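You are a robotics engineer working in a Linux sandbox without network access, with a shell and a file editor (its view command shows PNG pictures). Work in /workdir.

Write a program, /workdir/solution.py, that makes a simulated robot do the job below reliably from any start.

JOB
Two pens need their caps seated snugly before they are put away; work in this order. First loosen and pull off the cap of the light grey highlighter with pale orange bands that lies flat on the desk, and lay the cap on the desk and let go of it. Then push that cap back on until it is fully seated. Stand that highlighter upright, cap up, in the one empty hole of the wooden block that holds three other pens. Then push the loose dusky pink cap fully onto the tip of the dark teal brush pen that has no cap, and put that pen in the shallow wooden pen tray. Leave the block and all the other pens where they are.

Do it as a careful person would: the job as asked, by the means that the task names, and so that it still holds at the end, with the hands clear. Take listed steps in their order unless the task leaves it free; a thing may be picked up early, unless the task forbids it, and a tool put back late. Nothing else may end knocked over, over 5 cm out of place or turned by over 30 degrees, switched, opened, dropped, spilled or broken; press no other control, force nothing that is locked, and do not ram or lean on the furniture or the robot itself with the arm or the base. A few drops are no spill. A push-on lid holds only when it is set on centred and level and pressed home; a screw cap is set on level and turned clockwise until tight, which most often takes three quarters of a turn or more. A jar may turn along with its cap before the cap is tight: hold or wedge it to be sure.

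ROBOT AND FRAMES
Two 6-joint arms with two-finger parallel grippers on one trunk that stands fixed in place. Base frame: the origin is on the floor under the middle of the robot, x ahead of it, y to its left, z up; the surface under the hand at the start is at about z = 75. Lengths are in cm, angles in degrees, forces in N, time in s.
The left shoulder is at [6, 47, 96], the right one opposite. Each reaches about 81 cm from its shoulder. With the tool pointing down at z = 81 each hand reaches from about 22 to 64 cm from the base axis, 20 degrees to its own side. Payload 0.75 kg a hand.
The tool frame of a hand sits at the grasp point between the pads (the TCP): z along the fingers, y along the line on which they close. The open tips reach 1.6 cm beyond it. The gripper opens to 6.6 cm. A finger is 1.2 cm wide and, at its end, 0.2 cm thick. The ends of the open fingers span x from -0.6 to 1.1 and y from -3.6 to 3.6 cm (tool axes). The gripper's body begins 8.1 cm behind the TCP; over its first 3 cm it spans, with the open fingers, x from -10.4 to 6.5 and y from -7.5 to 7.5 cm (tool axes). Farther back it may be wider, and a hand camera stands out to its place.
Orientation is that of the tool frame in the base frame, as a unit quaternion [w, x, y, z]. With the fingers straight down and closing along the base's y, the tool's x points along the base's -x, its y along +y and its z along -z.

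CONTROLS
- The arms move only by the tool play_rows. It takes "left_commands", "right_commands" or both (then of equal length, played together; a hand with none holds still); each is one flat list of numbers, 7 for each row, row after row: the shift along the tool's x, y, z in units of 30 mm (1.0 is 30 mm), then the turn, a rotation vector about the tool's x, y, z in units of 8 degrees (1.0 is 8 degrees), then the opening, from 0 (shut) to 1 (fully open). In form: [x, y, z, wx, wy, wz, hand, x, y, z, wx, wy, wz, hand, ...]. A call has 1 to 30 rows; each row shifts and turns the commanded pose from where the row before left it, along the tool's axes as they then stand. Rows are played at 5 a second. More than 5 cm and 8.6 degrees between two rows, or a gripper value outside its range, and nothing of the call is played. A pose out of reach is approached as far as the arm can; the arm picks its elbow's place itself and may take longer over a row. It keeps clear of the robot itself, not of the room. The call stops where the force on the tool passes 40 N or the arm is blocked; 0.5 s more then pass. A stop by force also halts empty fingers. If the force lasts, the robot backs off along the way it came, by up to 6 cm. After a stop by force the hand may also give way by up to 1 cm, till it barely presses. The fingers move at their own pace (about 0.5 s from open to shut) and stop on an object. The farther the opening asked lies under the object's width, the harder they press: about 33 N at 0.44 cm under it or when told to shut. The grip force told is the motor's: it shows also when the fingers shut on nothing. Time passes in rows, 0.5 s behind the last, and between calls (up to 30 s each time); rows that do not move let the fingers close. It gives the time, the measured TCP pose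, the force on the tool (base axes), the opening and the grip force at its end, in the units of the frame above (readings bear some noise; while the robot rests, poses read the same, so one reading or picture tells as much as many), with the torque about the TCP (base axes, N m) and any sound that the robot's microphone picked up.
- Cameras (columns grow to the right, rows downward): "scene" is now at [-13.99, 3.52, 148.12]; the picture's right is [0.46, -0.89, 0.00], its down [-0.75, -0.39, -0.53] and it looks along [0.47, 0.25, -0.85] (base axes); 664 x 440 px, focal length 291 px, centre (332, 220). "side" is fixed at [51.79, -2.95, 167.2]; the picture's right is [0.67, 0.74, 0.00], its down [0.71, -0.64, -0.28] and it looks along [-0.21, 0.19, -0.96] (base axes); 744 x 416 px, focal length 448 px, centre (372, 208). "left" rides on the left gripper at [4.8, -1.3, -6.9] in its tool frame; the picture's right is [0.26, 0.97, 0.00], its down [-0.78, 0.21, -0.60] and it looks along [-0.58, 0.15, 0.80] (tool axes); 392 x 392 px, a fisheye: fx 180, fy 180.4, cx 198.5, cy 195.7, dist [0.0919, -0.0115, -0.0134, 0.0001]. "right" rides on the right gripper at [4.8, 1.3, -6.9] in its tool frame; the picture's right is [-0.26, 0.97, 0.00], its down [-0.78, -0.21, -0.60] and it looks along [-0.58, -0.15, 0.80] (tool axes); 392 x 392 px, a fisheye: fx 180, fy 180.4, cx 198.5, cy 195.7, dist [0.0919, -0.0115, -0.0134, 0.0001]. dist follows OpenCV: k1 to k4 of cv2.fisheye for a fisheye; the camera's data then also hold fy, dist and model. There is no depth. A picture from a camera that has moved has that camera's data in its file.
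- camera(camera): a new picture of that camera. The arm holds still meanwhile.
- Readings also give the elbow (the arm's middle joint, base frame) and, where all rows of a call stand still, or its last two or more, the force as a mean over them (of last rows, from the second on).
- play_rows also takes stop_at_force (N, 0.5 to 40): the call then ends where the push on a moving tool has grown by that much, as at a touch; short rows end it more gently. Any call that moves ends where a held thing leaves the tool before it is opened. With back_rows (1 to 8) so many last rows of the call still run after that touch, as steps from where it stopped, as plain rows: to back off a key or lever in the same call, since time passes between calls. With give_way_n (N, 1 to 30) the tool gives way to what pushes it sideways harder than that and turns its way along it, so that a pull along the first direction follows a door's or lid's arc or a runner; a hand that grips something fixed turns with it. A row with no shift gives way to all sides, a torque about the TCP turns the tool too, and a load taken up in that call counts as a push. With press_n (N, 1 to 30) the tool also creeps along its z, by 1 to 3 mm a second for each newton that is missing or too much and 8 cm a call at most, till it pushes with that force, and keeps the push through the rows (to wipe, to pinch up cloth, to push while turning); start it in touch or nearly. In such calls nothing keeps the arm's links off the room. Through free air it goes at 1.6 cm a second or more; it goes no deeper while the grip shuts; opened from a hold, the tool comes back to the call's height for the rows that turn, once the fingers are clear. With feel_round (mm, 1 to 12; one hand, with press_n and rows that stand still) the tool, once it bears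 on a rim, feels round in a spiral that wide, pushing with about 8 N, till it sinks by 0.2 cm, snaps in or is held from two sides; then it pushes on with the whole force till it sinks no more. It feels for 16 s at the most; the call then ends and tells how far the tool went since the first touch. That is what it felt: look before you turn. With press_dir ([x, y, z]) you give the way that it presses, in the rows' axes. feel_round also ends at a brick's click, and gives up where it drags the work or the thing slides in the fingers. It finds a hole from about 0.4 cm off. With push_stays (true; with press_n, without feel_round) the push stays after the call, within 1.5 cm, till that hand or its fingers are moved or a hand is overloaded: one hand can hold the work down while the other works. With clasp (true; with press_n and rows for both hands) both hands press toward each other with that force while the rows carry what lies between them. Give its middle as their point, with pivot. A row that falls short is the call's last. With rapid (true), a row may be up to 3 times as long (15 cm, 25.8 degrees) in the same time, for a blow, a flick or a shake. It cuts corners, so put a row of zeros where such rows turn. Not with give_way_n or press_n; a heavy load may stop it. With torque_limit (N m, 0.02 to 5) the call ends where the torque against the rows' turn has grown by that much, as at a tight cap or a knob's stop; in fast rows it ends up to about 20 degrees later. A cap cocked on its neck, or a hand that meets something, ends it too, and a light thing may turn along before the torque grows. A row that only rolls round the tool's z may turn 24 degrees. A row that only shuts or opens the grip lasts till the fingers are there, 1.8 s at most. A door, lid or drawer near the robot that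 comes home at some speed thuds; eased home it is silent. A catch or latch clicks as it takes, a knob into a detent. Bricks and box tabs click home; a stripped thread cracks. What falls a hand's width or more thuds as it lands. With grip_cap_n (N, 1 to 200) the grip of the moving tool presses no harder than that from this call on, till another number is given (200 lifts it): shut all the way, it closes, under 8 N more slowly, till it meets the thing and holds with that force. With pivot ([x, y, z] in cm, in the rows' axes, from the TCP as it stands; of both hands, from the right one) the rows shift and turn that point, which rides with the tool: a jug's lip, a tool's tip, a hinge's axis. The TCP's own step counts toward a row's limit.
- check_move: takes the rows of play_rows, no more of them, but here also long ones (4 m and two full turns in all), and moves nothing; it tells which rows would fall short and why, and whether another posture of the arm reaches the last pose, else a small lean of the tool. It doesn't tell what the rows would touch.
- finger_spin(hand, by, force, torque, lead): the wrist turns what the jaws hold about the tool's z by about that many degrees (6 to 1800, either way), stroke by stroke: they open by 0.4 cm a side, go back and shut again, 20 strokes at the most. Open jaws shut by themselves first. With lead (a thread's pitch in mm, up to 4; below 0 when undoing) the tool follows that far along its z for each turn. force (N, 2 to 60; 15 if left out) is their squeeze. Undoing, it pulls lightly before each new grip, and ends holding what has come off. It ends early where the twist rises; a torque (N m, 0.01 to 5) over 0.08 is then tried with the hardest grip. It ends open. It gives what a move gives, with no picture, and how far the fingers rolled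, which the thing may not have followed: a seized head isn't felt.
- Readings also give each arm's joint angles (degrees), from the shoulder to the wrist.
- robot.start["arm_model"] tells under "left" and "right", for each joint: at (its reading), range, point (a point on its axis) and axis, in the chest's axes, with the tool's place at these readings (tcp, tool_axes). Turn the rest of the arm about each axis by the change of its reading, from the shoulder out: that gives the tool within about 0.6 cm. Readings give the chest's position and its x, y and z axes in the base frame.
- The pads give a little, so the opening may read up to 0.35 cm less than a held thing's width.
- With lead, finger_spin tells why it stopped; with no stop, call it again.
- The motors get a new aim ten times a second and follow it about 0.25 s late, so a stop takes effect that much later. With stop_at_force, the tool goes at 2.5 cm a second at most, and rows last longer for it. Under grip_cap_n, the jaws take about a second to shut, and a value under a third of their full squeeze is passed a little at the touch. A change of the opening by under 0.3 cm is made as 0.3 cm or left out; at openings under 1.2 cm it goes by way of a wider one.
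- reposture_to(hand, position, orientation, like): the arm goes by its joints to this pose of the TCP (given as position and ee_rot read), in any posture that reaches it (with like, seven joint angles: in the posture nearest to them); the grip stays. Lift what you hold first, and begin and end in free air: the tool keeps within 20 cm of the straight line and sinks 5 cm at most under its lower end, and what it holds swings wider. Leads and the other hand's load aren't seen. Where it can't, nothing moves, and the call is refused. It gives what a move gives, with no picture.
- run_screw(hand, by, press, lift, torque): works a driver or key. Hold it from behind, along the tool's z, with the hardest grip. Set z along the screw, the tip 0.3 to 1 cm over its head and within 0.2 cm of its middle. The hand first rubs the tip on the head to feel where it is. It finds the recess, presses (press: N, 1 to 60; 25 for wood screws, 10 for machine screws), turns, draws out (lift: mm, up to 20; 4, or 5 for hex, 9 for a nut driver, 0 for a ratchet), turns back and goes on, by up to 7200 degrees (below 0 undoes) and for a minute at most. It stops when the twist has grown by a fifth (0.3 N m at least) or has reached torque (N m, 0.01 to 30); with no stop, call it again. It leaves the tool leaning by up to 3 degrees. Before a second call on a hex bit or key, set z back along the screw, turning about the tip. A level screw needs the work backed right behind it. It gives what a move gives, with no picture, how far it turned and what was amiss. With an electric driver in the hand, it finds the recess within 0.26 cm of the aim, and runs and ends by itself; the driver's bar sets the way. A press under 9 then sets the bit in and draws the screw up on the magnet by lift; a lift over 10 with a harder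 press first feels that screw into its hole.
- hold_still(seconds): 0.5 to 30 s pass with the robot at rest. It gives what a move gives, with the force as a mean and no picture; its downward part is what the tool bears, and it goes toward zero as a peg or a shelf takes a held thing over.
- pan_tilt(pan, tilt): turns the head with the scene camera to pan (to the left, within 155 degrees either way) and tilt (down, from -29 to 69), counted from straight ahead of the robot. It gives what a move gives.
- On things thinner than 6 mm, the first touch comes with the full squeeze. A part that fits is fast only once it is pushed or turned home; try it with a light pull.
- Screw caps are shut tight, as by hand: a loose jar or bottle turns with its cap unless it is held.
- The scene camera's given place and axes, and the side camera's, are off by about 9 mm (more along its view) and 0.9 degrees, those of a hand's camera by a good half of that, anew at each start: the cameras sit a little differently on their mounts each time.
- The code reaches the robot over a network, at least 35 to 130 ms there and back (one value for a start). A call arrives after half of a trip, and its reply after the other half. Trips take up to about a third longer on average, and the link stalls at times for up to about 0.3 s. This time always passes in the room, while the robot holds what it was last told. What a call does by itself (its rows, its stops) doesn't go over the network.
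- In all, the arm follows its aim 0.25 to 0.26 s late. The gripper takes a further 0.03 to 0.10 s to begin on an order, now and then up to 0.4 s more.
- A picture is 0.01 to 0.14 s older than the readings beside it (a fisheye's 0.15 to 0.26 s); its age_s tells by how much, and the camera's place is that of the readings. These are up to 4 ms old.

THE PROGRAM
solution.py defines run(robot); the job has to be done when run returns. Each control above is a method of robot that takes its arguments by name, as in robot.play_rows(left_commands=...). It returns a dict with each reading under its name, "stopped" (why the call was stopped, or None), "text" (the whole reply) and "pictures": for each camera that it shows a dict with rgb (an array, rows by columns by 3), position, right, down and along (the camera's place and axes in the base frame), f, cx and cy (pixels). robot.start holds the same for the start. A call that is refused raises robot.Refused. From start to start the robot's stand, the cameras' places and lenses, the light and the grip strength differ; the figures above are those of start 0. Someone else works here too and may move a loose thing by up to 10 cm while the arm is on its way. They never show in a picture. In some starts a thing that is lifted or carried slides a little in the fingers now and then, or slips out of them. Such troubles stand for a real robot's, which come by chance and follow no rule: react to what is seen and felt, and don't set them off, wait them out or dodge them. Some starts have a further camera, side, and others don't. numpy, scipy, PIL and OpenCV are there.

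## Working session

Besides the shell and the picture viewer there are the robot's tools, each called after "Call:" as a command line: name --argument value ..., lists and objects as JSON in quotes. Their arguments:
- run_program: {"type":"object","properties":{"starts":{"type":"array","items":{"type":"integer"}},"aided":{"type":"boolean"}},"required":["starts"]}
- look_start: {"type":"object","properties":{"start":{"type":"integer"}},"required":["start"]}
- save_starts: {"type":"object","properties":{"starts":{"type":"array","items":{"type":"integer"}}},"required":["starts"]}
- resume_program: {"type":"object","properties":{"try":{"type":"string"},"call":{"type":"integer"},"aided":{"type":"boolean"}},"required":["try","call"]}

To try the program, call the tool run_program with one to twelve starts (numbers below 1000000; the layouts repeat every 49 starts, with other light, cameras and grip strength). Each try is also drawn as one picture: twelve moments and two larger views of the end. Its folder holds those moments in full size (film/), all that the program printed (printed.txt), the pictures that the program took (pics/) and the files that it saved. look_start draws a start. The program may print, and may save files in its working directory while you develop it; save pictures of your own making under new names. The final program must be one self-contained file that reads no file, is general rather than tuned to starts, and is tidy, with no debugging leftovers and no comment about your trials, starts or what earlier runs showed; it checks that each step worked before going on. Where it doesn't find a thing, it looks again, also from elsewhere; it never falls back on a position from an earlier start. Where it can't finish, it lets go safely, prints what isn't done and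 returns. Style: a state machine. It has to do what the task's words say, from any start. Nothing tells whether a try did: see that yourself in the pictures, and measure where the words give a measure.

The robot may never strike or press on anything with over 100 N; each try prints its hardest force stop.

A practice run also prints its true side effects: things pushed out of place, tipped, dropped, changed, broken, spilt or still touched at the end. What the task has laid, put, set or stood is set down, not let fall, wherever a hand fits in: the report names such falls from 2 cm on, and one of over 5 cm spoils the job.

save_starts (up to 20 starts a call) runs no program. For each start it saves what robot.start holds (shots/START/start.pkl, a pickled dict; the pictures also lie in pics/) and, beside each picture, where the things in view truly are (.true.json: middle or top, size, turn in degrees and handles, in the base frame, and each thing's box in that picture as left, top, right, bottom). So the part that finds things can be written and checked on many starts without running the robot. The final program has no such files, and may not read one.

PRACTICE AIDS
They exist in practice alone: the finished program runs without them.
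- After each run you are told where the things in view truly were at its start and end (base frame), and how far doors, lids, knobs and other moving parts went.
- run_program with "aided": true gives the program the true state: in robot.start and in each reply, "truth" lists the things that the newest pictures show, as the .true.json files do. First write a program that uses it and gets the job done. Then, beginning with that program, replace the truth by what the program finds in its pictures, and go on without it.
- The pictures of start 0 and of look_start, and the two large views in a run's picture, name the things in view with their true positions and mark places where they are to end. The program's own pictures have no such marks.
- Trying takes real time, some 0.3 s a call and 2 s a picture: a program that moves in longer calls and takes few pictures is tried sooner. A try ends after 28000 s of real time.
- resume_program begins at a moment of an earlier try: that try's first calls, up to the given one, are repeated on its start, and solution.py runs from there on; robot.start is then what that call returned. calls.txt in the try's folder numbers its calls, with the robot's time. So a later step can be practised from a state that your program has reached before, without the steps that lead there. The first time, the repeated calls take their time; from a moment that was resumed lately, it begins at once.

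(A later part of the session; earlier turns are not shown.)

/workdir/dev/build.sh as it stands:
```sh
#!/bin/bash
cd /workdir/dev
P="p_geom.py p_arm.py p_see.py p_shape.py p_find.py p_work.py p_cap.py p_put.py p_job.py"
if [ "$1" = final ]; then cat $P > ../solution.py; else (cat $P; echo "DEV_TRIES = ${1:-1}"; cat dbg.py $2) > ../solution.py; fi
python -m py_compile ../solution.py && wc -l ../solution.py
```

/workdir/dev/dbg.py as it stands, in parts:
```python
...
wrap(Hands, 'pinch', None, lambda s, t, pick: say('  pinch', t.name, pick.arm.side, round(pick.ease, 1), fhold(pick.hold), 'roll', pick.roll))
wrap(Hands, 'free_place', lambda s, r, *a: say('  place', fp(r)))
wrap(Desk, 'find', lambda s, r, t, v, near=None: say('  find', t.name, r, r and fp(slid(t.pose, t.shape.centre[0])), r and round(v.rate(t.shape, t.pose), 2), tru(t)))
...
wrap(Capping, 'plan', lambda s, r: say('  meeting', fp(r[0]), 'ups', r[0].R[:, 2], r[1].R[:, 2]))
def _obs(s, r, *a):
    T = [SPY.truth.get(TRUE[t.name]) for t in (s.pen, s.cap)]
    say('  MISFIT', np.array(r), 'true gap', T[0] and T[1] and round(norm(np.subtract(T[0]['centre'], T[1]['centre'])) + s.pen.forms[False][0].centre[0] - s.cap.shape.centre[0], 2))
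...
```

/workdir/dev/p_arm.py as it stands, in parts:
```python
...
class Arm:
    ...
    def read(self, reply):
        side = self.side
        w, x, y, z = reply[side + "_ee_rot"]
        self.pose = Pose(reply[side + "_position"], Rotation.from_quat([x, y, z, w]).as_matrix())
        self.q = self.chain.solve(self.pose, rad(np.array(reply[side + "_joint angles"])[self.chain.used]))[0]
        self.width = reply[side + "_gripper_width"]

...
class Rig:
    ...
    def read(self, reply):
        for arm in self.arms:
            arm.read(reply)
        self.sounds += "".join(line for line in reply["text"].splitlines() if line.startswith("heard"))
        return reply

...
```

```bash
cd /workdir/dev; cat p_put.py p_job.py; cat mont.py lib.py
```

```text
# ---------------------------------------------------------------- putting the pens away

STANDING_GRASP, STANDING_LEANS = Grasp((-3.3,), -1), (28, 22)
BLOCK_FAR, BLOCK_NEAR = (1.8, 1.8, 1.2, 3, 3, 5), (0.5, 0.5, 0.5, 2, 2, 2)


class Standing:
    """One hand stands the highlighter in the block's empty hole while the other one's camera watches from the side."""

    def __init__(self, hands, arm):
        self.hands, self.rig, self.desk = hands, hands.rig, hands.desk
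        self.pen, self.arm, self.watcher = hands.desk.marker, arm, hands.rig.other(arm)

    def mouth(self):
        return self.desk.block.pose.point(self.desk.hole * EX)

    def stood(self, above, behind):
        """The pen upright with its foot so far over the hole's mouth, for a hand that comes from a direction."""
        return upright(Pose(self.mouth() + (above - self.pen.shape.back) * UP, turning(EX, UP)), behind)

    def plan(self, hold):
        """The direction from which the hand best comes."""
        def ease(behind):
            return min(self.hands.ease(self.arm, self.stood(above, behind) * hold.inverse(), 2.6)
                       for above in (4, 0, -HOLE_DEPTH))
        free_end = self.desk.block.pose.R[:, 0] * np.sign(self.desk.hole)
        worth, behind = best_of((ease(way) + 4 * way @ free_end, way) for way in map(heading, range(0, 360, 10)))
        if worth < 0:
            raise Trouble("the hole is out of reach")
        return behind

    def watch(self, behind, hold):
        """Takes the other hand's camera to where it sees the hole across the first one's line of sight."""
        arm, best = self.watcher, (-np.inf, None)
        others = np.vstack([self.arm.balls(self.arm.chain.posture(self.stood(above, behind) * hold.inverse()))
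                            for above in (4, -HOLE_DEPTH)])
        for turn, spin in product((-110, -95, -80, -65, 65, 80, 95, 110), range(-60, 61, 20)):
            way = rotation(UP * rad(turn)) @ -behind * np.cos(rad(38)) - UP * np.sin(rad(38))
            right = unit(np.cross(way, UP))
            axes = np.column_stack([right, np.cross(way, right), way]) @ rotation(UP * rad(spin)) @ rotation(EX * -0.4)
            goal = Pose(self.mouth() + 3 * UP - 20 * way, axes) * arm.mount.inverse()
            ease = self.hands.ease(arm, goal, 6.6)
            if ease > 0:
                balls = arm.balls(arm.chain.posture(goal), 6.6)
                room = min(ball_gap(balls, others), self.rig.room(balls), 5)
                best = best_of([best, (ease + 6 * room - 0.2 * abs(abs(turn) - 90) - 0.08 * abs(spin), goal)])
        if best[1] is None:
            raise Trouble("the hole cannot be watched")
        self.rig.grip(arm, 6.6)
        self.rig.travel(arm, best[1])
        self.observe([arm], BLOCK_FAR)

    def observe(self, arms, slack):
        """Looks at the block, and at the pen where it is near."""
        look, block = Look(self.rig, *arms), self.desk.block
        body = Body(block.pose, (0.5, 0.5, 0.02, 0.2, 0.2, 3))
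        for arm in arms:
            look.see(arm, block.shape, body, slack, 0.25, block.name)
        if self.arm in arms:
            out = self.pen.shape.back - min(self.misfit()[0], 0)
            showing = Rod([(max(p[0], out), *p[1:]) for p in self.pen.shape.pieces if p[1] > out + 0.2],
                          back_end=self.misfit()[0] > 0)
            look.see(self.watcher, showing, look.loads[self.arm], NEAR, 0.25, self.pen.name)
            look.see(self.arm, showing, look.loads[self.arm], (0.2, 0.08, 0.2, 0, 1, 1))
        look.keep()
        block.pose = body.pose

    def misfit(self):
        """The pen against the hole: cm that its foot is over the mouth, cm aside at the mouth, degrees of tilt."""
        pen = self.arm.hand * self.pen.hold
        foot = pen.point(self.pen.shape.back * EX)
        nearest = pen.point(max(self.pen.shape.back, pen.local(self.mouth())[0]) * EX)
        return foot[2] - self.mouth()[2], norm((nearest - self.mouth())[:2]), angle_between(pen.R[:, 0], UP)

    def insert(self, behind):
        """Lowers the pen into the hole by sight, going on only while it is in line."""
        rig, arm, both = self.rig, self.arm, [self.watcher, self.arm]
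        rig.travel(arm, self.stood(3.5, behind).shifted(2.5 * behind) * self.pen.hold.inverse())
        self.observe(both, BLOCK_FAR)
        wanted, bottom = 0.9, 0.2 - HOLE_DEPTH
        for _ in range(14):
            rig.move({arm: self.stood(wanted, behind) * self.pen.hold.inverse()}, 0.1, 2 if wanted > 0 else 1, wanted > 0)
            self.observe(both, BLOCK_NEAR)
            above, aside, tilt = self.misfit()
            if above < bottom + 0.5 and aside < 0.5:
                return
            if aside > 0.5 or (wanted < 0 and above > -0.3):
                wanted = 0.9
            elif wanted < 0 or (aside < 0.12 and tilt < 2.5):
                wanted = max(min(wanted, above) - 1.9, bottom)
        raise Trouble(f"the {self.pen.name} does not go into the hole")

    def let_go(self, behind):
        arm = self.arm
        self.rig.play({arm: [arm.rest(arm.q)]})
        arm.load = None
        self.rig.grip(arm, 2.8)
        self.rig.move({arm: arm.hand.shifted(6 * behind + 2 * UP)}, free=False)

    def stands(self):
        """Whether the watching camera shows the capped pen upright in the hole and all the way down."""
        look, block = Look(self.rig, self.watcher), self.desk.block
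        body = Body(block.pose, (0.5, 0.5, 0.02, 0.2, 0.2, 3))
        look.see(self.watcher, block.shape, body, BLOCK_NEAR, 0.25, block.name)
        look.keep()
        block.pose = body.pose
        out = self.pen.shape.back + HOLE_DEPTH
        showing = Rod([(max(p[0], out), *p[1:]) for p in self.pen.shape.pieces if p[1] > out + 0.2], back_end=False)
        home = self.stood(-HOLE_DEPTH, EX)
        score, pose = look.views[self.watcher].climb(showing, home, (0.4, 0.3, 0.3, 0, 2, 2))
        return score > 0.5 and norm(pose.p - home.p) < 1.0


def tray_lane(hands, arm):
    """A pose for an arm's load on the free part of the tray's floor, in the tray's frame."""
    desk, pen, best = hands.desk, arm.load, (-np.inf, None)
    clearance = desk.clearance(holders=False)
    for y, turn in product(np.arange(-10, 10.1, 0.5), (0, 8, -8, 14, -14, 180, 188, 172, 194, 166)):
        lane = slid(level((0, y, TRAY_FLOOR - TRAY_RIM + 0.58), turn), -pen.shape.centre[0])
        balls = pen.balls(desk.tray.pose * lane)
        beside = min(clearance(balls[1:-1]).min() - 0.6, TRAY_HALF[1] - np.abs(pen.balls(lane)[:, 1]).max() - 0.6)
        ends = TRAY_HALF[0] - np.abs(pen.balls(lane)[:, 0]).max() - 0.5 * abs(lane.R[1, 0])
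        if beside > 1:
            ease = hands.ease(arm, desk.tray.pose * lane * pen.hold.inverse())
            if ease > 1:
                best = best_of([best, (min(beside, 2.5) + 3 * ends + 0.1 * ease, lane)])
    if best[1] is None:
        raise Trouble("the tray has no free place in reach")
    return best[1]


def lay_in_tray(hands, arm):
    """Lays an arm's load in the tray by sight of the rim, and checks that it lies on the floor."""
    rig, tray, pen = hands.rig, hands.desk.tray, arm.load
    lane = tray_lane(hands, arm)

    def observe(slack):
        look, body = Look(rig, arm), Body(tray.pose, (0.5, 0.5, 0.02, 0.2, 0.2, 2))
        look.see(arm, tray.shape, body, slack, 0.25, tray.name)
        if arm.load:
            look.see_load(arm)
        look.keep()
        tray.pose = body.pose
        return look

    rig.travel(arm, (tray.pose * lane).shifted(7 * UP) * pen.hold.inverse())
    for above, slack in ((3.5, BLOCK_FAR), (1.8, BLOCK_NEAR), (1.5, BLOCK_NEAR)):
        observe(slack)
        rig.move({arm: (tray.pose * lane).shifted(above * UP) * pen.hold.inverse()}, 0.15, 2)
    hands.set_down(arm, tray.pose * lane)
    look, body = observe(BLOCK_NEAR), Body(pen.pose, (1, 1, 0.3, 0, 3, 5))
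    look.see(arm, pen.shape, body, (1, 1, 0.3, 0, 2, 4), 0.45, pen.name)
    pen.pose = body.pose
    if not inside(pen.balls(pen.pose)[:, :3], tray.pose, TRAY_HALF + 0.2).all():
        raise Trouble(f"the {pen.name} lies on the tray's rim")


# ---------------------------------------------------------------- the job

class Job:
    """The state machine. Each state does one step, checks it and names the next state."""

    STEPS = {"uncap": "pull the cap off the highlighter", "lay_cap": "lay that cap on the desk",
             "recap": "push that cap back on", "stand": "stand the highlighter in the block",
             "cap_brush": "push the pink cap onto the brush pen", "put_in_tray": "put the brush pen in the tray"}
    TRIES = 6

    def __init__(self, robot):
        self.robot, self.rig, self.desk = robot, Rig(robot), Desk()
        self.hands = Hands(self.rig, self.desk)
        self.left, self.right = self.rig.arms
        self.todo, self.failures = list(self.STEPS), Counter()

    def run(self):
        state = "prepare"
        while state:
            try:
                state = getattr(self, state)()
            except (Trouble, self.robot.Refused) as trouble:
                step = self.todo[0] if self.todo else "finish"
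                print(f"{state}: {trouble}")
                self.failures[step] += 1
                state = "recover" if self.failures[step] < self.TRIES else "give_up"

    def done(self, step):
        self.todo.remove(step)
        return self.todo[0] if self.todo else "finish"

    def prepare(self):
        """Takes the hands out of the head's sight and finds how their cameras sit."""
        start = self.robot.start
        self.rig.boxes["unseen"] = (level((50, 0, DESK), 0), np.array([28, 60, 16.0]))
        for arm in self.rig.arms:
            self.rig.grip(arm, 6.6)
            self.rig.park(arm)
            calibrate(arm, [(start["pictures"][arm.side], start[arm.side + "_gripper_width"]),
                            (self.robot.camera(camera=arm.side)["pictures"][arm.side], arm.width)])
        return "survey"

    def views(self):
        """Views of the desk: from the head, turned this way and that, then from the hands."""
        for pan, tilt in ((5, 52), (-15, 60), (25, 60)):
            self.rig.read(self.robot.pan_tilt(pan=pan, tilt=tilt))
            picture = self.robot.camera(camera="scene")["pictures"]["scene"]
            yield View(picture, Body(camera_pose(picture)))
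        for arm, y in ((self.right, -12), (self.left, 24), (self.right, 0)):
            self.rig.grip(arm, 6.6)
            self.rig.travel(arm, Pose((36, y, 101), grasp_frame(EX, -UP, 30)))
            yield Look(self.rig, arm).views[arm]
            self.rig.park(arm)

    def wanted(self):
        """The loose things that the next steps work on."""
        marker, brush = self.desk.marker, self.desk.brush
        pen = brush if "stand" not in self.todo else marker
        return [pen] if pen.capped else [pen, pen.cap]

    def survey(self):
        """Finds the block, the tray and the things that are needed next."""
        desk, missing = self.desk, [self.desk.block, self.desk.tray] + self.wanted()
        for thing in desk.things():
            thing.pose = None
        for count, view in enumerate(self.views()):
            if count == 0:
                desk.bare = TopView(view, 0).bare()
            if desk.block in missing and desk.find_block(view):
                missing.remove(desk.block)
            if desk.tray in missing and desk.find_tray(view):
                missing.remove(desk.tray)
            if desk.block not in missing and desk.tray not in missing:
                self.rig.boxes = {"stand": OWN_STAND, **desk.boxes()}
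                missing = [thing for thing in missing if not desk.find(thing, view)]
            if not missing:
                return self.todo[0]
        raise Trouble(f"the {missing[0].name} is not to be seen")

    def uncap(self):
        marker = self.desk.marker
        self.hands.take(self.right, marker)
        if marker.capped:
            capping = Capping(self.hands, marker, self.right)
            capping.clasp()
            capping.pull_off()
        return self.done("uncap")

    def lay_cap(self):
        cap = self.desk.marker.cap
        self.hands.take(self.left, cap)
        self.hands.lay(self.left, (self.left, cap.grasp))
        return self.done("lay_cap")

    def seat(self, pen, arm):
        capping, other = Capping(self.hands, pen, arm), self.rig.other(arm)
        if not pen.capped:
            self.hands.bring_in_reach(other, pen.cap, pen.cap.grasp)
        self.hands.take(arm, pen)
        if pen.capped:
            capping.clasp()
            capping.pull_off()
        else:
            self.hands.take(other, pen.cap)
            capping.meet()
        capping.thread()
        capping.press()
        self.rig.park(other)

    def recap(self):
        self.seat(self.desk.marker, self.right)
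        return self.done("recap")

    def stand(self):
        arm, marker = self.right, self.desk.marker
        if arm.load:
            self.hands.lay(arm, (arm, STANDING_GRASP, STANDING_LEANS))
        standing, hold = Standing(self.hands, arm), hold_for(STANDING_GRASP.places[0], STANDING_GRASP.facing, 28)
        self.hands.take(arm, marker, STANDING_GRASP, STANDING_LEANS)
        standing.watch(standing.plan(marker.hold), marker.hold)
        behind = standing.plan(marker.hold)
        standing.insert(behind)
        standing.let_go(behind)
        if not standing.stands():
            raise Trouble("the highlighter does not stand in the hole")
        self.done("stand")
        return "recover"

    def cap_brush(self):
        self.seat(self.desk.brush, self.left)
        return self.done("cap_brush")

    def put_in_tray(self):
        self.hands.take(self.left, self.desk.brush)
        lay_in_tray(self.hands, self.left)
        return self.done("put_in_tray")

    def finish(self):
        for arm in self.rig.arms:
            self.rig.park(arm)

    def recover(self):
        """Empties the hands with care and takes them out of the way."""
        rig = self.rig
        for arm in rig.arms:
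            if arm.load and arm.width < 0.4:
                arm.load = None
        for arm in sorted(rig.arms, key=lambda arm: bool(arm.load)):
            if arm.load:
                self.hands.lay(arm)
            rig.park(arm)
        return "survey"

    def give_up(self):
        print("Not done:", "; ".join(self.STEPS[step] for step in self.todo))


def run(robot):
    Job(robot).run()
import sys, cv2, numpy as np
def mont(files, out, cols=2, scale=2.0):
    ims=[]
    for f in files:
        i=cv2.imread(f) if isinstance(f,str) else f
        i=cv2.resize(i,None,fx=scale,fy=scale,interpolation=cv2.INTER_CUBIC if scale>1 else cv2.INTER_AREA)
        if isinstance(f,str): cv2.putText(i,f.split('/')[-1],(5,18),0,0.6,(0,255,255),1)
        ims.append(i)
    h=max(i.shape[0] for i in ims); w=max(i.shape[1] for i in ims)
    rows=(len(ims)+cols-1)//cols
    M=np.zeros((rows*h,cols*w,3),np.uint8)
    for k,i in enumerate(ims): M[k//cols*h:k//cols*h+i.shape[0],k%cols*w:k%cols*w+i.shape[1]]=i
    cv2.imwrite(out,M)
if __name__=='__main__':
    mont(sys.argv[3:], '/workdir/m.png', int(sys.argv[1]), float(sys.argv[2]))
import sys, os, pickle, json, glob, time
for f in os.environ.get('PARTS', 'p_geom p_arm p_see p_shape p_find p_work p_cap p_put p_job').split():
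    exec(compile(open(f'/workdir/dev/{f}.py').read(), f + '.py', 'exec'))
np.set_printoptions(precision=2, suppress=True, linewidth=200)
from mont import mont
def tool(rep, side):
    w, x, y, z = rep[side + '_ee_rot']; return Pose(rep[side + '_position'], Rotation.from_quat([x, y, z, w]).as_matrix())
def campose(p):
    return Pose(p['position'], Rotation.from_matrix(np.array([p['right'], p['down'], p['along']]).T).as_matrix())
def shots(folder):
    """(n, side, picture, last readings, truth)"""
    st, log = pickle.load(open(f'/workdir/runs/{folder}/log.pkl', 'rb'))
    last = st; out = [(0, c, p, st, {t['name']: t for t in st.get('truth', [])}) for c, p in st['pictures'].items()]
    for n, name, kw, rep in log:
        if 'left_position' in rep: last = rep
        for c, p in rep.get('pictures', {}).items(): out.append((n, c, p, last, {t['name']: t for t in rep.get('truth', [])}))
    return out
def start(s): return pickle.load(open(f'/workdir/shots/{s}/start.pkl', 'rb'))
def overlay(view, items, Z=3, reach=2.5, crop=None, text=''):
    im = cv2.resize(np.ascontiguousarray(view.rgb[..., ::-1].astype(np.uint8)), None, fx=Z, fy=Z, interpolation=cv2.INTER_CUBIC)
    cs, _ = cv2.findContours(cv2.resize((view.clear > .5).astype(np.uint8), None, fx=Z, fy=Z, interpolation=cv2.INTER_NEAREST), cv2.RETR_LIST, cv2.CHAIN_APPROX_NONE)
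    cv2.drawContours(im, cs, -1, (200, 120, 0), 1)
    allp = []
    for shape, pose in items:
        S = Sight(view, shape, Body(pose)); S.measure(pose, reach); px = S.outline(pose)[1]; allp.append(px)
        for p, t, g in zip(px, S.targets, np.sqrt(S.weights / shape.weight)):
            a = tuple(np.round(((p + .5) * Z - .5) * 16).clip(-1e5, 1e5).astype(int).tolist()); b = tuple(np.round(((t + .5) * Z - .5) * 16).clip(-1e5, 1e5).astype(int).tolist())
            if g > .25: cv2.line(im, a, b, (255, 0, 255), 1, cv2.LINE_AA, 4)
            cv2.circle(im, a, 20, (0, int(255 * min(1, 2 * g)), int(255 * min(1, 2 - 2 * g))), -1, cv2.LINE_AA, 4)
    if crop:
        allp = np.vstack(allp); c = (np.clip(allp, 0, np.array(view.rgb.shape[1::-1])).max(0) + np.clip(allp, 0, np.array(view.rgb.shape[1::-1])).min(0)) / 2 * Z
        im = cv2.getRectSubPix(im, (int(crop[0] * Z), int(crop[1] * Z)), (float(round(c[0])) + .5, float(round(c[1])) + .5))
    cv2.putText(im, text, (4, 14), 0, .45, (0, 0, 0), 3); cv2.putText(im, text, (4, 14), 0, .45, (255, 255, 255), 1)
    return im
def filepic(path):
    p = json.load(open(path + '.json')); p['rgb'] = np.ascontiguousarray(cv2.imread(path + '.png')[..., ::-1]); return p
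I0 = Pose([0, 0, 0], np.eye(3))
_cal = {}
def mount(s, side):
    if (s, side) not in _cal:
        st = start(s) if isinstance(s, int) else pickle.load(open(f'/workdir/runs/{s}/log.pkl', 'rb'))[0]
        p = st['pictures'][side]; m = tool(st, side).inverse() * campose(p)
        v = View(p, Body(m)); b = Body(I0, [.5, .5, .5, .3, .3, .3]); S = Sight(v, fingertips(st[side + '_gripper_width']), b)
        S.seek([.5, .5, .5, .3, .3, .3]); fit([S]); mount.score = S.score(); _cal[s, side] = b.pose.inverse() * m
    return _cal[s, side]
def rectify(view, pose, x0, x1, S=60, half=1.0):
    e = pose.local(view.camera.place().p); t = unit(np.cross(EX, e))
    xs = np.arange(x0, x1, 1 / S); ys = np.arange(-half, half, 1 / S)
    P = pose.point(xs[None, :, None] * EX + ys[:, None, None] * t)
    im = cv2.remap(np.ascontiguousarray(view.rgb[..., ::-1].astype(np.uint8)), view.pixels(P).astype(np.float32), None, cv2.INTER_CUBIC)
    return im
def drawprof(im, rod, x0, S=60, half=1.0):
    im = im.copy()
    for a, b, r0, r1, c in rod.pieces:
        for sg in (1, -1): cv2.line(im, (int((a - x0) * S), int((half + sg * r0) * S)), (int((b - x0) * S), int((half + sg * r1) * S)), (0, 255, 0), 1)
        cv2.line(im, (int((a - x0) * S), int((half + r0) * S)), (int((a - x0) * S), int((half + r0) * S) + 8), (0, 255, 0), 1)
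    for k in range(int(np.ceil(x0)), int(x0 + im.shape[1] / S) + 1):
        cv2.line(im, (int((k - x0) * S), 0), (int((k - x0) * S), 8), (0, 0, 0), 1); cv2.putText(im, str(k), (int((k - x0) * S) + 2, 14), 0, .4, (0, 0, 0), 1)
    return im
def tagged(folder):
    st, log = pickle.load(open(f'/workdir/runs/{folder}/log.pkl', 'rb')); last = st; out = {}
    for n, name, kw, rep in log:
        if 'left_position' in rep: last = rep
        if name == 'camera': out[kw.get('tag', n), kw['camera']] = (rep['pictures'][kw['camera']], last)
    return out

def handview(s, p, last, c, slack=(1,1,.6,3,3,3)):
    hand = Body(tool(last, c), slack); v = View(p, Body(mount(s, c), parent=hand)); w = last[c + '_gripper_width']
    for sign in (1, -1):
        H = (FINGER_HULL + [0, w / 2, 0]) * [1, sign, 1]; v.hide(hand.pose.point(H))
    return v, hand
```

```bash
cd /workdir/dev; python - <<'E'
import re
s=open('dbg.py').read()
s=s.replace("def _obs(s, r, *a):","def _obs(s, r, *a, **k):")
s=s.replace("lambda s, r, *a: say","lambda s, r, *a, **k: say")
open('dbg.py','w').write(s)
E
./build.sh 1; ls /workdir/runs
```

```text
1726 ../solution.py
003_start0
004_start0
004_start1
005_start2
006_start2
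007_start2
008_start2
009_start2
010_start0
010_start1
010_start11
010_start16
010_start18
010_start3
011_start0
012_start0
013_start0
013_start1
```

Call:
run_program --starts '[0,1]' --aided true

```text
start 0: the program ran to its end; ended at 292 s after 163 calls; force stops 0; side effects: highlighter apricot is still touched; picture: runs/014_start0/film.png
truly, at the start (base frame, cm): apricot highlighter middle [54.2, -3.0, 75.6], turned -90.0 degrees; marker stand's hole top [52.0, 4.1, 75.4], turned -90.0 degrees; rose brush pen middle [54.1, 23.0, 75.5], turned -90.0 degrees; pen tray top [33.0, 26.0, 75.5], turned -90.0 degrees; blush highlighter cap middle [51.9, 6.7, 87.2], turned 0.0 degrees; sepia fineliner cap middle [51.9, 9.3, 87.2], turned 0.0 degrees; black fineliner cap middle [51.9, 11.9, 87.2], turned 0.0 degrees; rose pen cap middle [35.6, 7.0, 75.6], turned -90.0 degrees; blush highlighter middle [52.0, 6.7, 81.6], turned 0.0 degrees; sepia fineliner middle [52.0, 9.3, 81.6], turned 0.0 degrees; black fineliner middle [52.0, 11.9, 81.6], turned 0.0 degrees; marker stand middle [52.0, 8.0, 77.9], turned -90.0 degrees; misspelt label middle [49.5, -14.0, 75.0], turned -66.0 degrees; eraser middle [25.0, -18.0, 75.6], turned -90.0 degrees; label printer's power key middle [56.6, -13.4, 78.8], slid to -0.0 (shut 0.0, open 0.2); brick brush pen middle [32.5, 24.3, 76.0], turned -90.0 degrees
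truly, at the end (base frame, cm): apricot highlighter middle [38.2, -12.2, 80.4], turned 35.0 degrees; marker stand's hole top [52.0, 4.1, 75.4], turned -90.0 degrees; rose brush pen middle [54.1, 23.0, 75.5], turned -90.0 degrees; pen tray top [33.0, 26.0, 75.5], turned -90.0 degrees; apricot highlighter cap middle [35.1, -7.5, 80.4], turned -145.0 degrees; misspelt label middle [49.5, -14.0, 75.0], turned -66.0 degrees; eraser middle [25.0, -18.0, 75.6], turned -90.0 degrees; rose pen cap middle [35.6, 7.0, 75.6], turned -90.0 degrees; label printer's power key middle [56.6, -13.4, 78.8], slid to -0.0 (shut 0.0, open 0.2); print key middle [56.6, -18.2, 78.8], slid to -0.0 (shut 0.0, open 0.2); label printer middle [61.0, -16.0, 76.8], turned -90.0 degrees; blush highlighter middle [52.0, 6.7, 81.6], turned 0.0 degrees; blush highlighter cap middle [51.9, 6.7, 87.2], turned 0.0 degrees; marker stand middle [52.0, 8.0, 77.9], turned -90.0 degrees; moss brush pen middle [32.5, 36.6, 76.0], turned -90.0 degrees; coral brush pen middle [32.6, 34.5, 76.0], turned -90.0 degrees
truly, parts that move: label printer's power key slides from 0 (shut) to 2 (open) mm: -0 at the start, -0 to -0 on the way, -0 at the end; print key slides from 0 (shut) to 2 (open) mm: -0 at the start, -0 to -0 on the way, -0 at the end; cassette flap turns from 0 (shut) to 110 (open) degrees: -0 at the start, -0 to -0 on the way, -0 at the end
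stand: the hole is out of reach
Not done: stand the highlighter in the block; push the pink cap onto the brush pen; put the brush pen in the tray

start 1: the program ran to its end; ended at 309 s after 173 calls; force stops 0; side effects: highlighter apricot is still touched; picture: runs/014_start1/film.png
truly, at the start (base frame, cm): apricot highlighter middle [54.2, -13.0, 75.6], turned -90.0 degrees; marker stand's hole top [52.0, -5.9, 75.4], turned -90.0 degrees; rose brush pen middle [54.0, 13.0, 75.5], turned -90.0 degrees; pen tray top [33.0, 16.0, 75.5], turned -90.0 degrees; black fineliner cap middle [51.9, 1.9, 87.2], turned 0.0 degrees; brick brush pen middle [32.5, 14.3, 76.0], turned -90.0 degrees; mist brush pen middle [32.7, 16.3, 76.0], turned -90.0 degrees; cocoa brush pen middle [32.6, 18.4, 76.0], turned -90.0 degrees; sky brush pen middle [32.5, 20.4, 76.0], turned -90.0 degrees; pen tray middle [33.0, 16.0, 75.8], turned -90.0 degrees; sepia fineliner cap middle [51.9, -0.7, 87.2], turned 0.0 degrees; brick pen cap middle [40.0, 14.3, 76.1], turned -90.0 degrees; plum brush pen middle [32.7, 22.5, 76.0], turned -90.0 degrees; mist pen cap middle [40.2, 16.3, 76.1], turned -90.0 degrees; cocoa pen cap middle [40.1, 18.4, 76.1], turned -90.0 degrees; sky pen cap middle [40.0, 20.4, 76.1], turned -90.0 degrees
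truly, at the end (base frame, cm): apricot highlighter middle [39.4, -17.7, 80.4], turned 24.0 degrees; marker stand's hole top [52.0, -5.9, 75.4], turned -90.0 degrees; rose brush pen middle [54.0, 13.0, 75.5], turned -90.0 degrees; pen tray top [33.0, 16.0, 75.5], turned -90.0 degrees; apricot highlighter cap middle [37.1, -12.6, 80.5], turned 24.0 degrees; misspelt label middle [49.5, -24.0, 75.0], turned -66.0 degrees; rose pen cap middle [35.6, -3.0, 75.6], turned -90.0 degrees; blush highlighter middle [52.0, -3.3, 81.6], turned 0.0 degrees; eraser middle [25.0, -28.0, 75.6], turned -90.0 degrees; label printer's power key middle [56.6, -23.4, 78.8], slid to -0.0 (shut 0.0, open 0.2); blush highlighter cap middle [51.9, -3.3, 87.2], turned 0.0 degrees; marker stand middle [52.0, -2.0, 77.9], turned -90.0 degrees; sepia fineliner middle [52.0, -0.7, 81.6], turned 0.0 degrees; print key middle [56.6, -28.2, 78.8], slid to -0.0 (shut 0.0, open 0.2); sepia fineliner cap middle [51.9, -0.7, 87.2], turned 0.0 degrees; black fineliner middle [52.0, 1.9, 81.6], turned 0.0 degrees
truly, parts that move: print key slides from 0 (shut) to 2 (open) mm: -0 at the start, -0 to -0 on the way, -0 at the end; label printer's power key slides from 0 (shut) to 2 (open) mm: -0 at the start, -0 to -0 on the way, -0 at the end; cassette flap turns from 0 (shut) to 110 (open) degrees: -0 at the start, -0 to -0 on the way, -0 at the end
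stand: the hole is out of reach
Not done: stand the highlighter in the block; push the pink cap onto the brush pen; put the brush pen in the tray
```

```bash
cd /workdir/runs; for s in 0 1; do sed -n '/== recap/,$p' 014_start$s/log.txt | grep -v ' bias ' | cut -c1-170; echo; done
```

```text
== recap call 77 t 157.0 cpu 16
   travel 78 l to [37.63 -3.01 83.55] err [ 0.06 -0.08 -0.45] margin 29 [ 51.  41.  76.  25.  44. 126.]
   look 79 [0.86]
  recognised highlighter's cap False [37.42 -3.25 75.55] hd 89.6 el -0.0 true [37.7, -3.8, 75.5] y-1.0 t91
  pinch highlighter's cap left 20.0 hold at 2.10 y 0.00 deep -0.00 lean 28.0 yaw 0.0 roll 0
   move 81 l err [-0.05 -0.02  0.18] 0.1deg at [37.37 -2.97 79.23]
   look 82 [0.85]
   move 84 l err [0.02 0.01 0.17] 0.2deg at [37.45 -2.97 77.02]
   look 85 [0.78]
   move 86 l err [-0.07  0.04  0.01] 0.2deg at [37.35 -2.96 76.56]
   move 87 l err [ 0.21 -0.21  0.3 ] 0.5deg at [37.64 -3.21 75.75]
   move 90 l err [ 0.13 -0.14  0.21] 0.1deg at [37.22 -3.31 80.44]
   look 91 [0.7]
  meeting [36. -8. 84.] hd 90.0 el 0.0 ups [ 0.5  -0.    0.87] [-0.87  0.    0.5 ]
   travel 92 r to [ 36.24 -11.59  84.35] err [0.25 0.08 0.32] margin 35 [ 32.  35.  89.  42.  71. 110.]
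   travel 96 l to [35.78 -0.88 84.05] err [ 0.38  0.11 -0.33] margin 24 [  69.   35.  108. -119.   39. -111.]
   look 98 [0.75, 0.73, 0.63]
  MISFIT [6.34 1.45 5.77 0.  ] true gap 6.52
   move 100 l err [ 0.12 -0.04  0.07] 0.2deg at [35.27 -3.6  84.25]
   look 102 [0.75, 0.73, 0.61, 0.35]
  MISFIT [3.29 0.36 2.62 1.  ] true gap 3.11
   move 104 l err [-0.03  0.01  0.04] 0.4deg at [35.17 -3.71 83.98]
   look 106 [0.75, 0.74, 0.56, 0.46]
  MISFIT [3.1  0.06 0.55 1.  ] true gap 2.92
   move 107 l err [ 0.07  0.2  -0.3 ] 0.4deg at [35.27 -4.72 83.66]
   look 109 [0.69, 0.67, 0.56, 0.51]
  MISFIT [2.03 0.32 0.05 1.  ] true gap 1.84
   move 110 l err [ 0.01  0.24 -0.28] 0.4deg at [35.2  -4.67 83.71]
   look 112 [0.7, 0.63, 0.57, 0.54]
  MISFIT [2.07 0.24 0.36 1.  ] true gap 1.94
   move 113 l err [-0.04  0.08 -0.14] 0.0deg at [35.16 -4.81 83.81]
   look 115 [0.74, 0.63, 0.58, 0.52]
  MISFIT [1.92 0.13 0.61 1.  ] true gap 1.74
   move 116 l err [ 0.02  0.16 -0.23] 0.4deg at [35.28 -5.91 83.76]
   look 118 [0.73, 0.66, 0.58, 0.49]
  MISFIT [0.86 0.1  1.1  1.  ] true gap 0.73
   move 119 l err [0.05 0.1  0.  ] 0.4deg at [35.33 -6.58 83.88]
   look 121 [0.7, 0.54, 0.58, 0.59]
  MISFIT [0.2  0.12 0.29 1.  ] true gap 0.12
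  !! 125 play_rows None ['heard: snap']
   look 128 [0.7, 0.57, 0.61, 0.57]
  MISFIT [0.13 0.06 0.96 1.  ] true gap -0.07
   move 130 l err [ 0.12  0.08 -0.27] 0.5deg at [30.03 -4.65 86.61]
   travel 132 l to [29.65 42.   98.85] err [-0.08 -0.12 -0.19] margin 48 [ 12. -20. 123.   0.  78.  12.]
== stand call 132 t 241.2 cpu 22
  place [36.4  -9.23 75.55] hd 120.0 el 0.0
   travel 133 r to [ 38.25 -12.34  79.55] err [0.23 0.09 0.16] margin 34 [34. 36. 94. 38. 55. 70.]
   move 134 r err [0.2  0.08 0.13] 0.3deg at [ 38.44 -12.26  79.04]
   move 135 r err [0.15 0.12 0.18] 0.2deg at [ 38.39 -12.22  78.64]
   move 136 r err [0.13 0.19 0.15] 0.5deg at [ 38.38 -12.15  78.16]
   move 137 r err [-0.09  0.07 -0.19] 0.2deg at [ 38.16 -12.27  77.37]
   move 138 r err [-0.05  0.16 -0.12] 0.2deg at [ 38.2  -12.18  76.99]
   move 139 r err [0.07 0.24 0.02] 0.2deg at [ 38.32 -12.1   76.68]
   move 140 r err [0.17 0.3  0.29] 0.6deg at [ 38.42 -12.04  76.5 ]
   move 141 r err [0.23 0.33 0.73] 0.8deg at [ 38.48 -12.02  76.49]
   move 144 r err [0.27 0.22 0.35] 1.1deg at [ 38.86 -11.66  79.45]
   move 146 r err [0.08 0.17 0.27] 0.7deg at [ 38.87 -11.47  82.71]
   look 147 [0.9]
  recognised highlighter True [ 38.26 -11.63  75.54] hd 120.4 el 0.1 true [37.9, -12.5, 75.6] y34.0 t90
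   travel 149 r to [ 38.32 -11.73  83.54] err [0.22 0.12 0.1 ] margin 28 [ 58.  42.  72. -25.  80. -54.]
   look 150 [0.9]
  recognised highlighter True [ 37.58 -11.82  75.54] hd 121.8 el 0.2 true [37.9, -12.5, 75.6] y34.0 t90
  pinch highlighter right 20.0 hold at -3.30 y 0.00 deep -0.00 lean 28.0 yaw 0.0 roll 0
   move 152 r err [0.08 0.03 0.21] 0.4deg at [ 37.72 -11.88  79.25]
   look 153 [0.92]
   move 155 r err [ 0.01 -0.02 -0.06] 0.2deg at [ 37.63 -11.93  76.78]
   look 156 [0.9]
   move 158 r err [ 0.06 -0.01 -0.18] 0.2deg at [ 37.67 -11.92  76.36]
   move 159 r err [0.13 0.04 0.33] 0.2deg at [ 37.74 -11.87  75.77]
   move 162 r err [0.07 0.13 0.3 ] 0.7deg at [ 37.92 -11.61  80.55]
   look 163 [0.8]
  TROUBLE 163 the hole is out of reach
== give_up call 163 t 292.2 cpu 24
END 163 292.2 ['stand', 'cap_brush', 'put_in_tray']

== recap call 72 t 156.3 cpu 16
   travel 73 l to [29.5  -8.95 83.55] err [-0.09  0.11 -0.44] margin 26 [ 63.  41.  74.  19.  41. 142.]
   look 74 [0.8]
  recognised highlighter's cap False [29.6  -9.18 75.55] hd 90.5 el 0.0 true [29.7, -9.2, 75.7] y-25.0 t91
  pinch highlighter's cap left 19.4 hold at 2.10 y 0.00 deep -0.00 lean 28.0 yaw 0.0 roll 0
   move 76 l err [ 0.1   0.01 -0.12] 0.5deg at [29.69 -8.87 78.93]
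   look 77 [0.8]
   move 79 l err [0.06 0.1  0.03] 0.3deg at [29.64 -8.79 76.88]
   look 80 [0.7]
   move 82 l err [ 0.03 -0.09  0.24] 0.2deg at [29.61 -8.99 76.79]
   move 83 l err [ 0.11 -0.01  0.14] 0.2deg at [29.68 -8.91 75.59]
   move 86 l err [-0.04 -0.06  0.06] 0.2deg at [29.95 -8.82 80.15]
   look 87 [0.66]
  meeting [ 36. -14.  84.] hd 90.0 el 0.0 ups [ 0.5  -0.    0.87] [-0.87  0.    0.5 ]
   travel 88 r to [ 36.2  -17.48  84.3 ] err [ 0.   -0.07  0.29] margin 40 [ 26.  30.  98.  40.  71. 103.]
   travel 92 l to [35.93 -6.62 84.05] err [-0.06  0.03 -0.21] margin 23 [  73.   42.   93. -104.   38. -126.]
   look 94 [0.76, 0.61, 0.44]
  MISFIT [5.   2.54 0.82 0.  ] true gap 5.83
   move 96 l err [ 0.    0.08 -0.17] 0.3deg at [36.23 -8.58 85.33]
   look 98 [0.76, 0.63, 0.65, 0.3]
  MISFIT [3.5 1.1 5.5 1. ] true gap 3.51
   move 99 l err [-0.    0.07 -0.02] 0.1deg at [37.11 -8.78 85.57]
   look 101 [0.76, 0.65, 0.65, 0.45]
  MISFIT [3.14 0.06 1.94 1.  ] true gap 2.99
   move 102 l err [0.2  0.11 0.  ] 0.5deg at [37.31 -9.94 85.52]
   look 104 [0.71, 0.6, 0.63, 0.36]
  MISFIT [2.04 0.15 0.89 1.  ] true gap 1.91
   move 105 l err [ 0.64  0.45 -0.13] 0.9deg at [ 37.77 -10.91  85.23]
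   look 107 [0.77, 0.6, 0.66, 0.35]
  MISFIT [1.98 0.22 2.52 1.  ] true gap 1.81
   move 109 l err [-0.25 -0.15  0.01] 0.3deg at [37.53 -9.98 85.1 ]
   look 111 [0.7, 0.59, 0.65, 0.37]
  MISFIT [2.09 0.25 1.34 1.  ] true gap 1.92
   move 113 l err [0.2  0.06 0.15] 0.4deg at [37.52 -8.92 85.34]
   look 115 [0.75, 0.65, 0.63, 0.39]
  MISFIT [3.16 0.38 1.61 1.  ] true gap 3.02
   move 117 l err [ 0.09  0.01 -0.01] 0.0deg at [37.37 -8.97 85.1 ]
   look 119 [0.75, 0.63, 0.64, 0.44]
  MISFIT [3.11 0.14 0.35 1.  ] true gap 2.9
   move 120 l err [-0.04  0.03 -0.01] 0.2deg at [37.23 -8.97 85.14]
   look 122 [0.75, 0.63, 0.64, 0.42]
  MISFIT [3.08 0.08 1.02 1.  ] true gap 2.9
   move 123 l err [-0.02  0.    0.04] 0.3deg at [ 37.14 -10.18  85.19]
   look 125 [0.73, 0.53, 0.67, 0.44]
  MISFIT [1.73 0.05 1.13 1.  ] true gap 1.59
   move 126 l err [ 0.04 -0.05  0.2 ] 0.2deg at [ 37.11 -11.5   85.32]
   look 128 [0.73, 0.47, 0.69, 0.43]
  MISFIT [-0.02  0.09  2.52  1.  ] true gap 0.3
  !! 133 play_rows None ['heard: snap']
   look 136 [0.73, 0.57, 0.7, 0.53]
  MISFIT [0.05 0.03 2.8  1.  ] true gap -0.0
   move 138 l err [ 0.01  0.13 -0.16] 0.3deg at [32.06 -9.06 88.47]
   travel 140 l to [29.65 42.   98.85] err [ 0.03 -0.18 -0.34] margin 49 [ 11. -20. 123.   1.  77.  10.]
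== stand call 140 t 254.4 cpu 24
  place [ 36.4  -15.23  75.55] hd 120.0 el 0.0
   travel 141 r to [ 38.15 -18.21  79.52] err [-0.09  0.05  0.01] margin 38 [ 29.  31. 103.  34.  53.  66.]
   move 142 r err [-0.11  0.03 -0.05] 0.1deg at [ 38.04 -18.18  78.69]
   move 143 r err [-0.11 -0.    0.05] 0.3deg at [ 38.04 -18.21  78.34]
   move 144 r err [0.   0.08 0.  ] 0.2deg at [ 38.16 -18.12  77.84]
   move 145 r err [-0.05  0.04 -0.01] 0.3deg at [ 38.1  -18.17  77.38]
   move 146 r err [-0.12 -0.06 -0.16] 0.4deg at [ 38.03 -18.26  76.78]
   move 147 r err [-0.07  0.03 -0.08] 0.2deg at [ 38.08 -18.18  76.41]
   move 148 r err [0.08 0.1  0.07] 0.1deg at [ 38.23 -18.11  76.11]
   move 149 r err [-0.09  0.04 -0.08] 0.2deg at [ 38.06 -18.17  75.51]
   move 150 r err [0.07 0.14 0.11] 0.1deg at [ 38.22 -18.07  75.25]
   move 151 r err [0.12 0.23 0.5 ] 0.7deg at [ 38.27 -17.98  75.19]
   move 152 r err [0.32 0.4  0.94] 1.1deg at [ 38.47 -17.8   75.17]
   move 155 r err [ 0.03  0.03 -0.02] 0.2deg at [ 38.5  -17.75  79.  ]
   move 157 r err [0.01 0.11 0.12] 0.4deg at [ 38.47 -17.6   82.13]
   look 158 [0.89]
  recognised highlighter True [ 38.57 -17.56  75.55] hd 119.7 el -0.0 true [39.4, -18.0, 75.6] y24.0 t90
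   travel 160 r to [ 38.61 -17.65  83.55] err [ 0.06 -0.06  0.12] margin 37 [ 54.  33.  88. -27.  73. -54.]
   look 161 [0.89]
  recognised highlighter True [ 39.29 -17.16  75.55] hd 120.0 el -0.1 true [39.4, -18.0, 75.6] y24.0 t90
  pinch highlighter right 20.0 hold at -3.30 y 0.00 deep -0.00 lean 28.0 yaw 0.0 roll 0
   move 163 r err [0.08 0.01 0.15] 0.3deg at [ 39.42 -17.23  79.2 ]
   look 164 [0.88]
   move 166 r err [ 0.04 -0.05  0.13] 0.2deg at [ 39.38 -17.27  76.99]
   look 167 [0.87]
   move 168 r err [ 0.04  0.06 -0.06] 0.2deg at [ 39.38 -17.16  76.49]
   move 169 r err [0.1  0.04 0.3 ] 0.3deg at [ 39.43 -17.18  75.76]
   move 172 r err [0.15 0.22 0.37] 0.6deg at [ 39.43 -16.94  80.6 ]
   look 173 [0.83]
  TROUBLE 173 the hole is out of reach
== give_up call 173 t 308.7 cpu 26
END 173 308.7 ['stand', 'cap_brush', 'put_in_tray']
```

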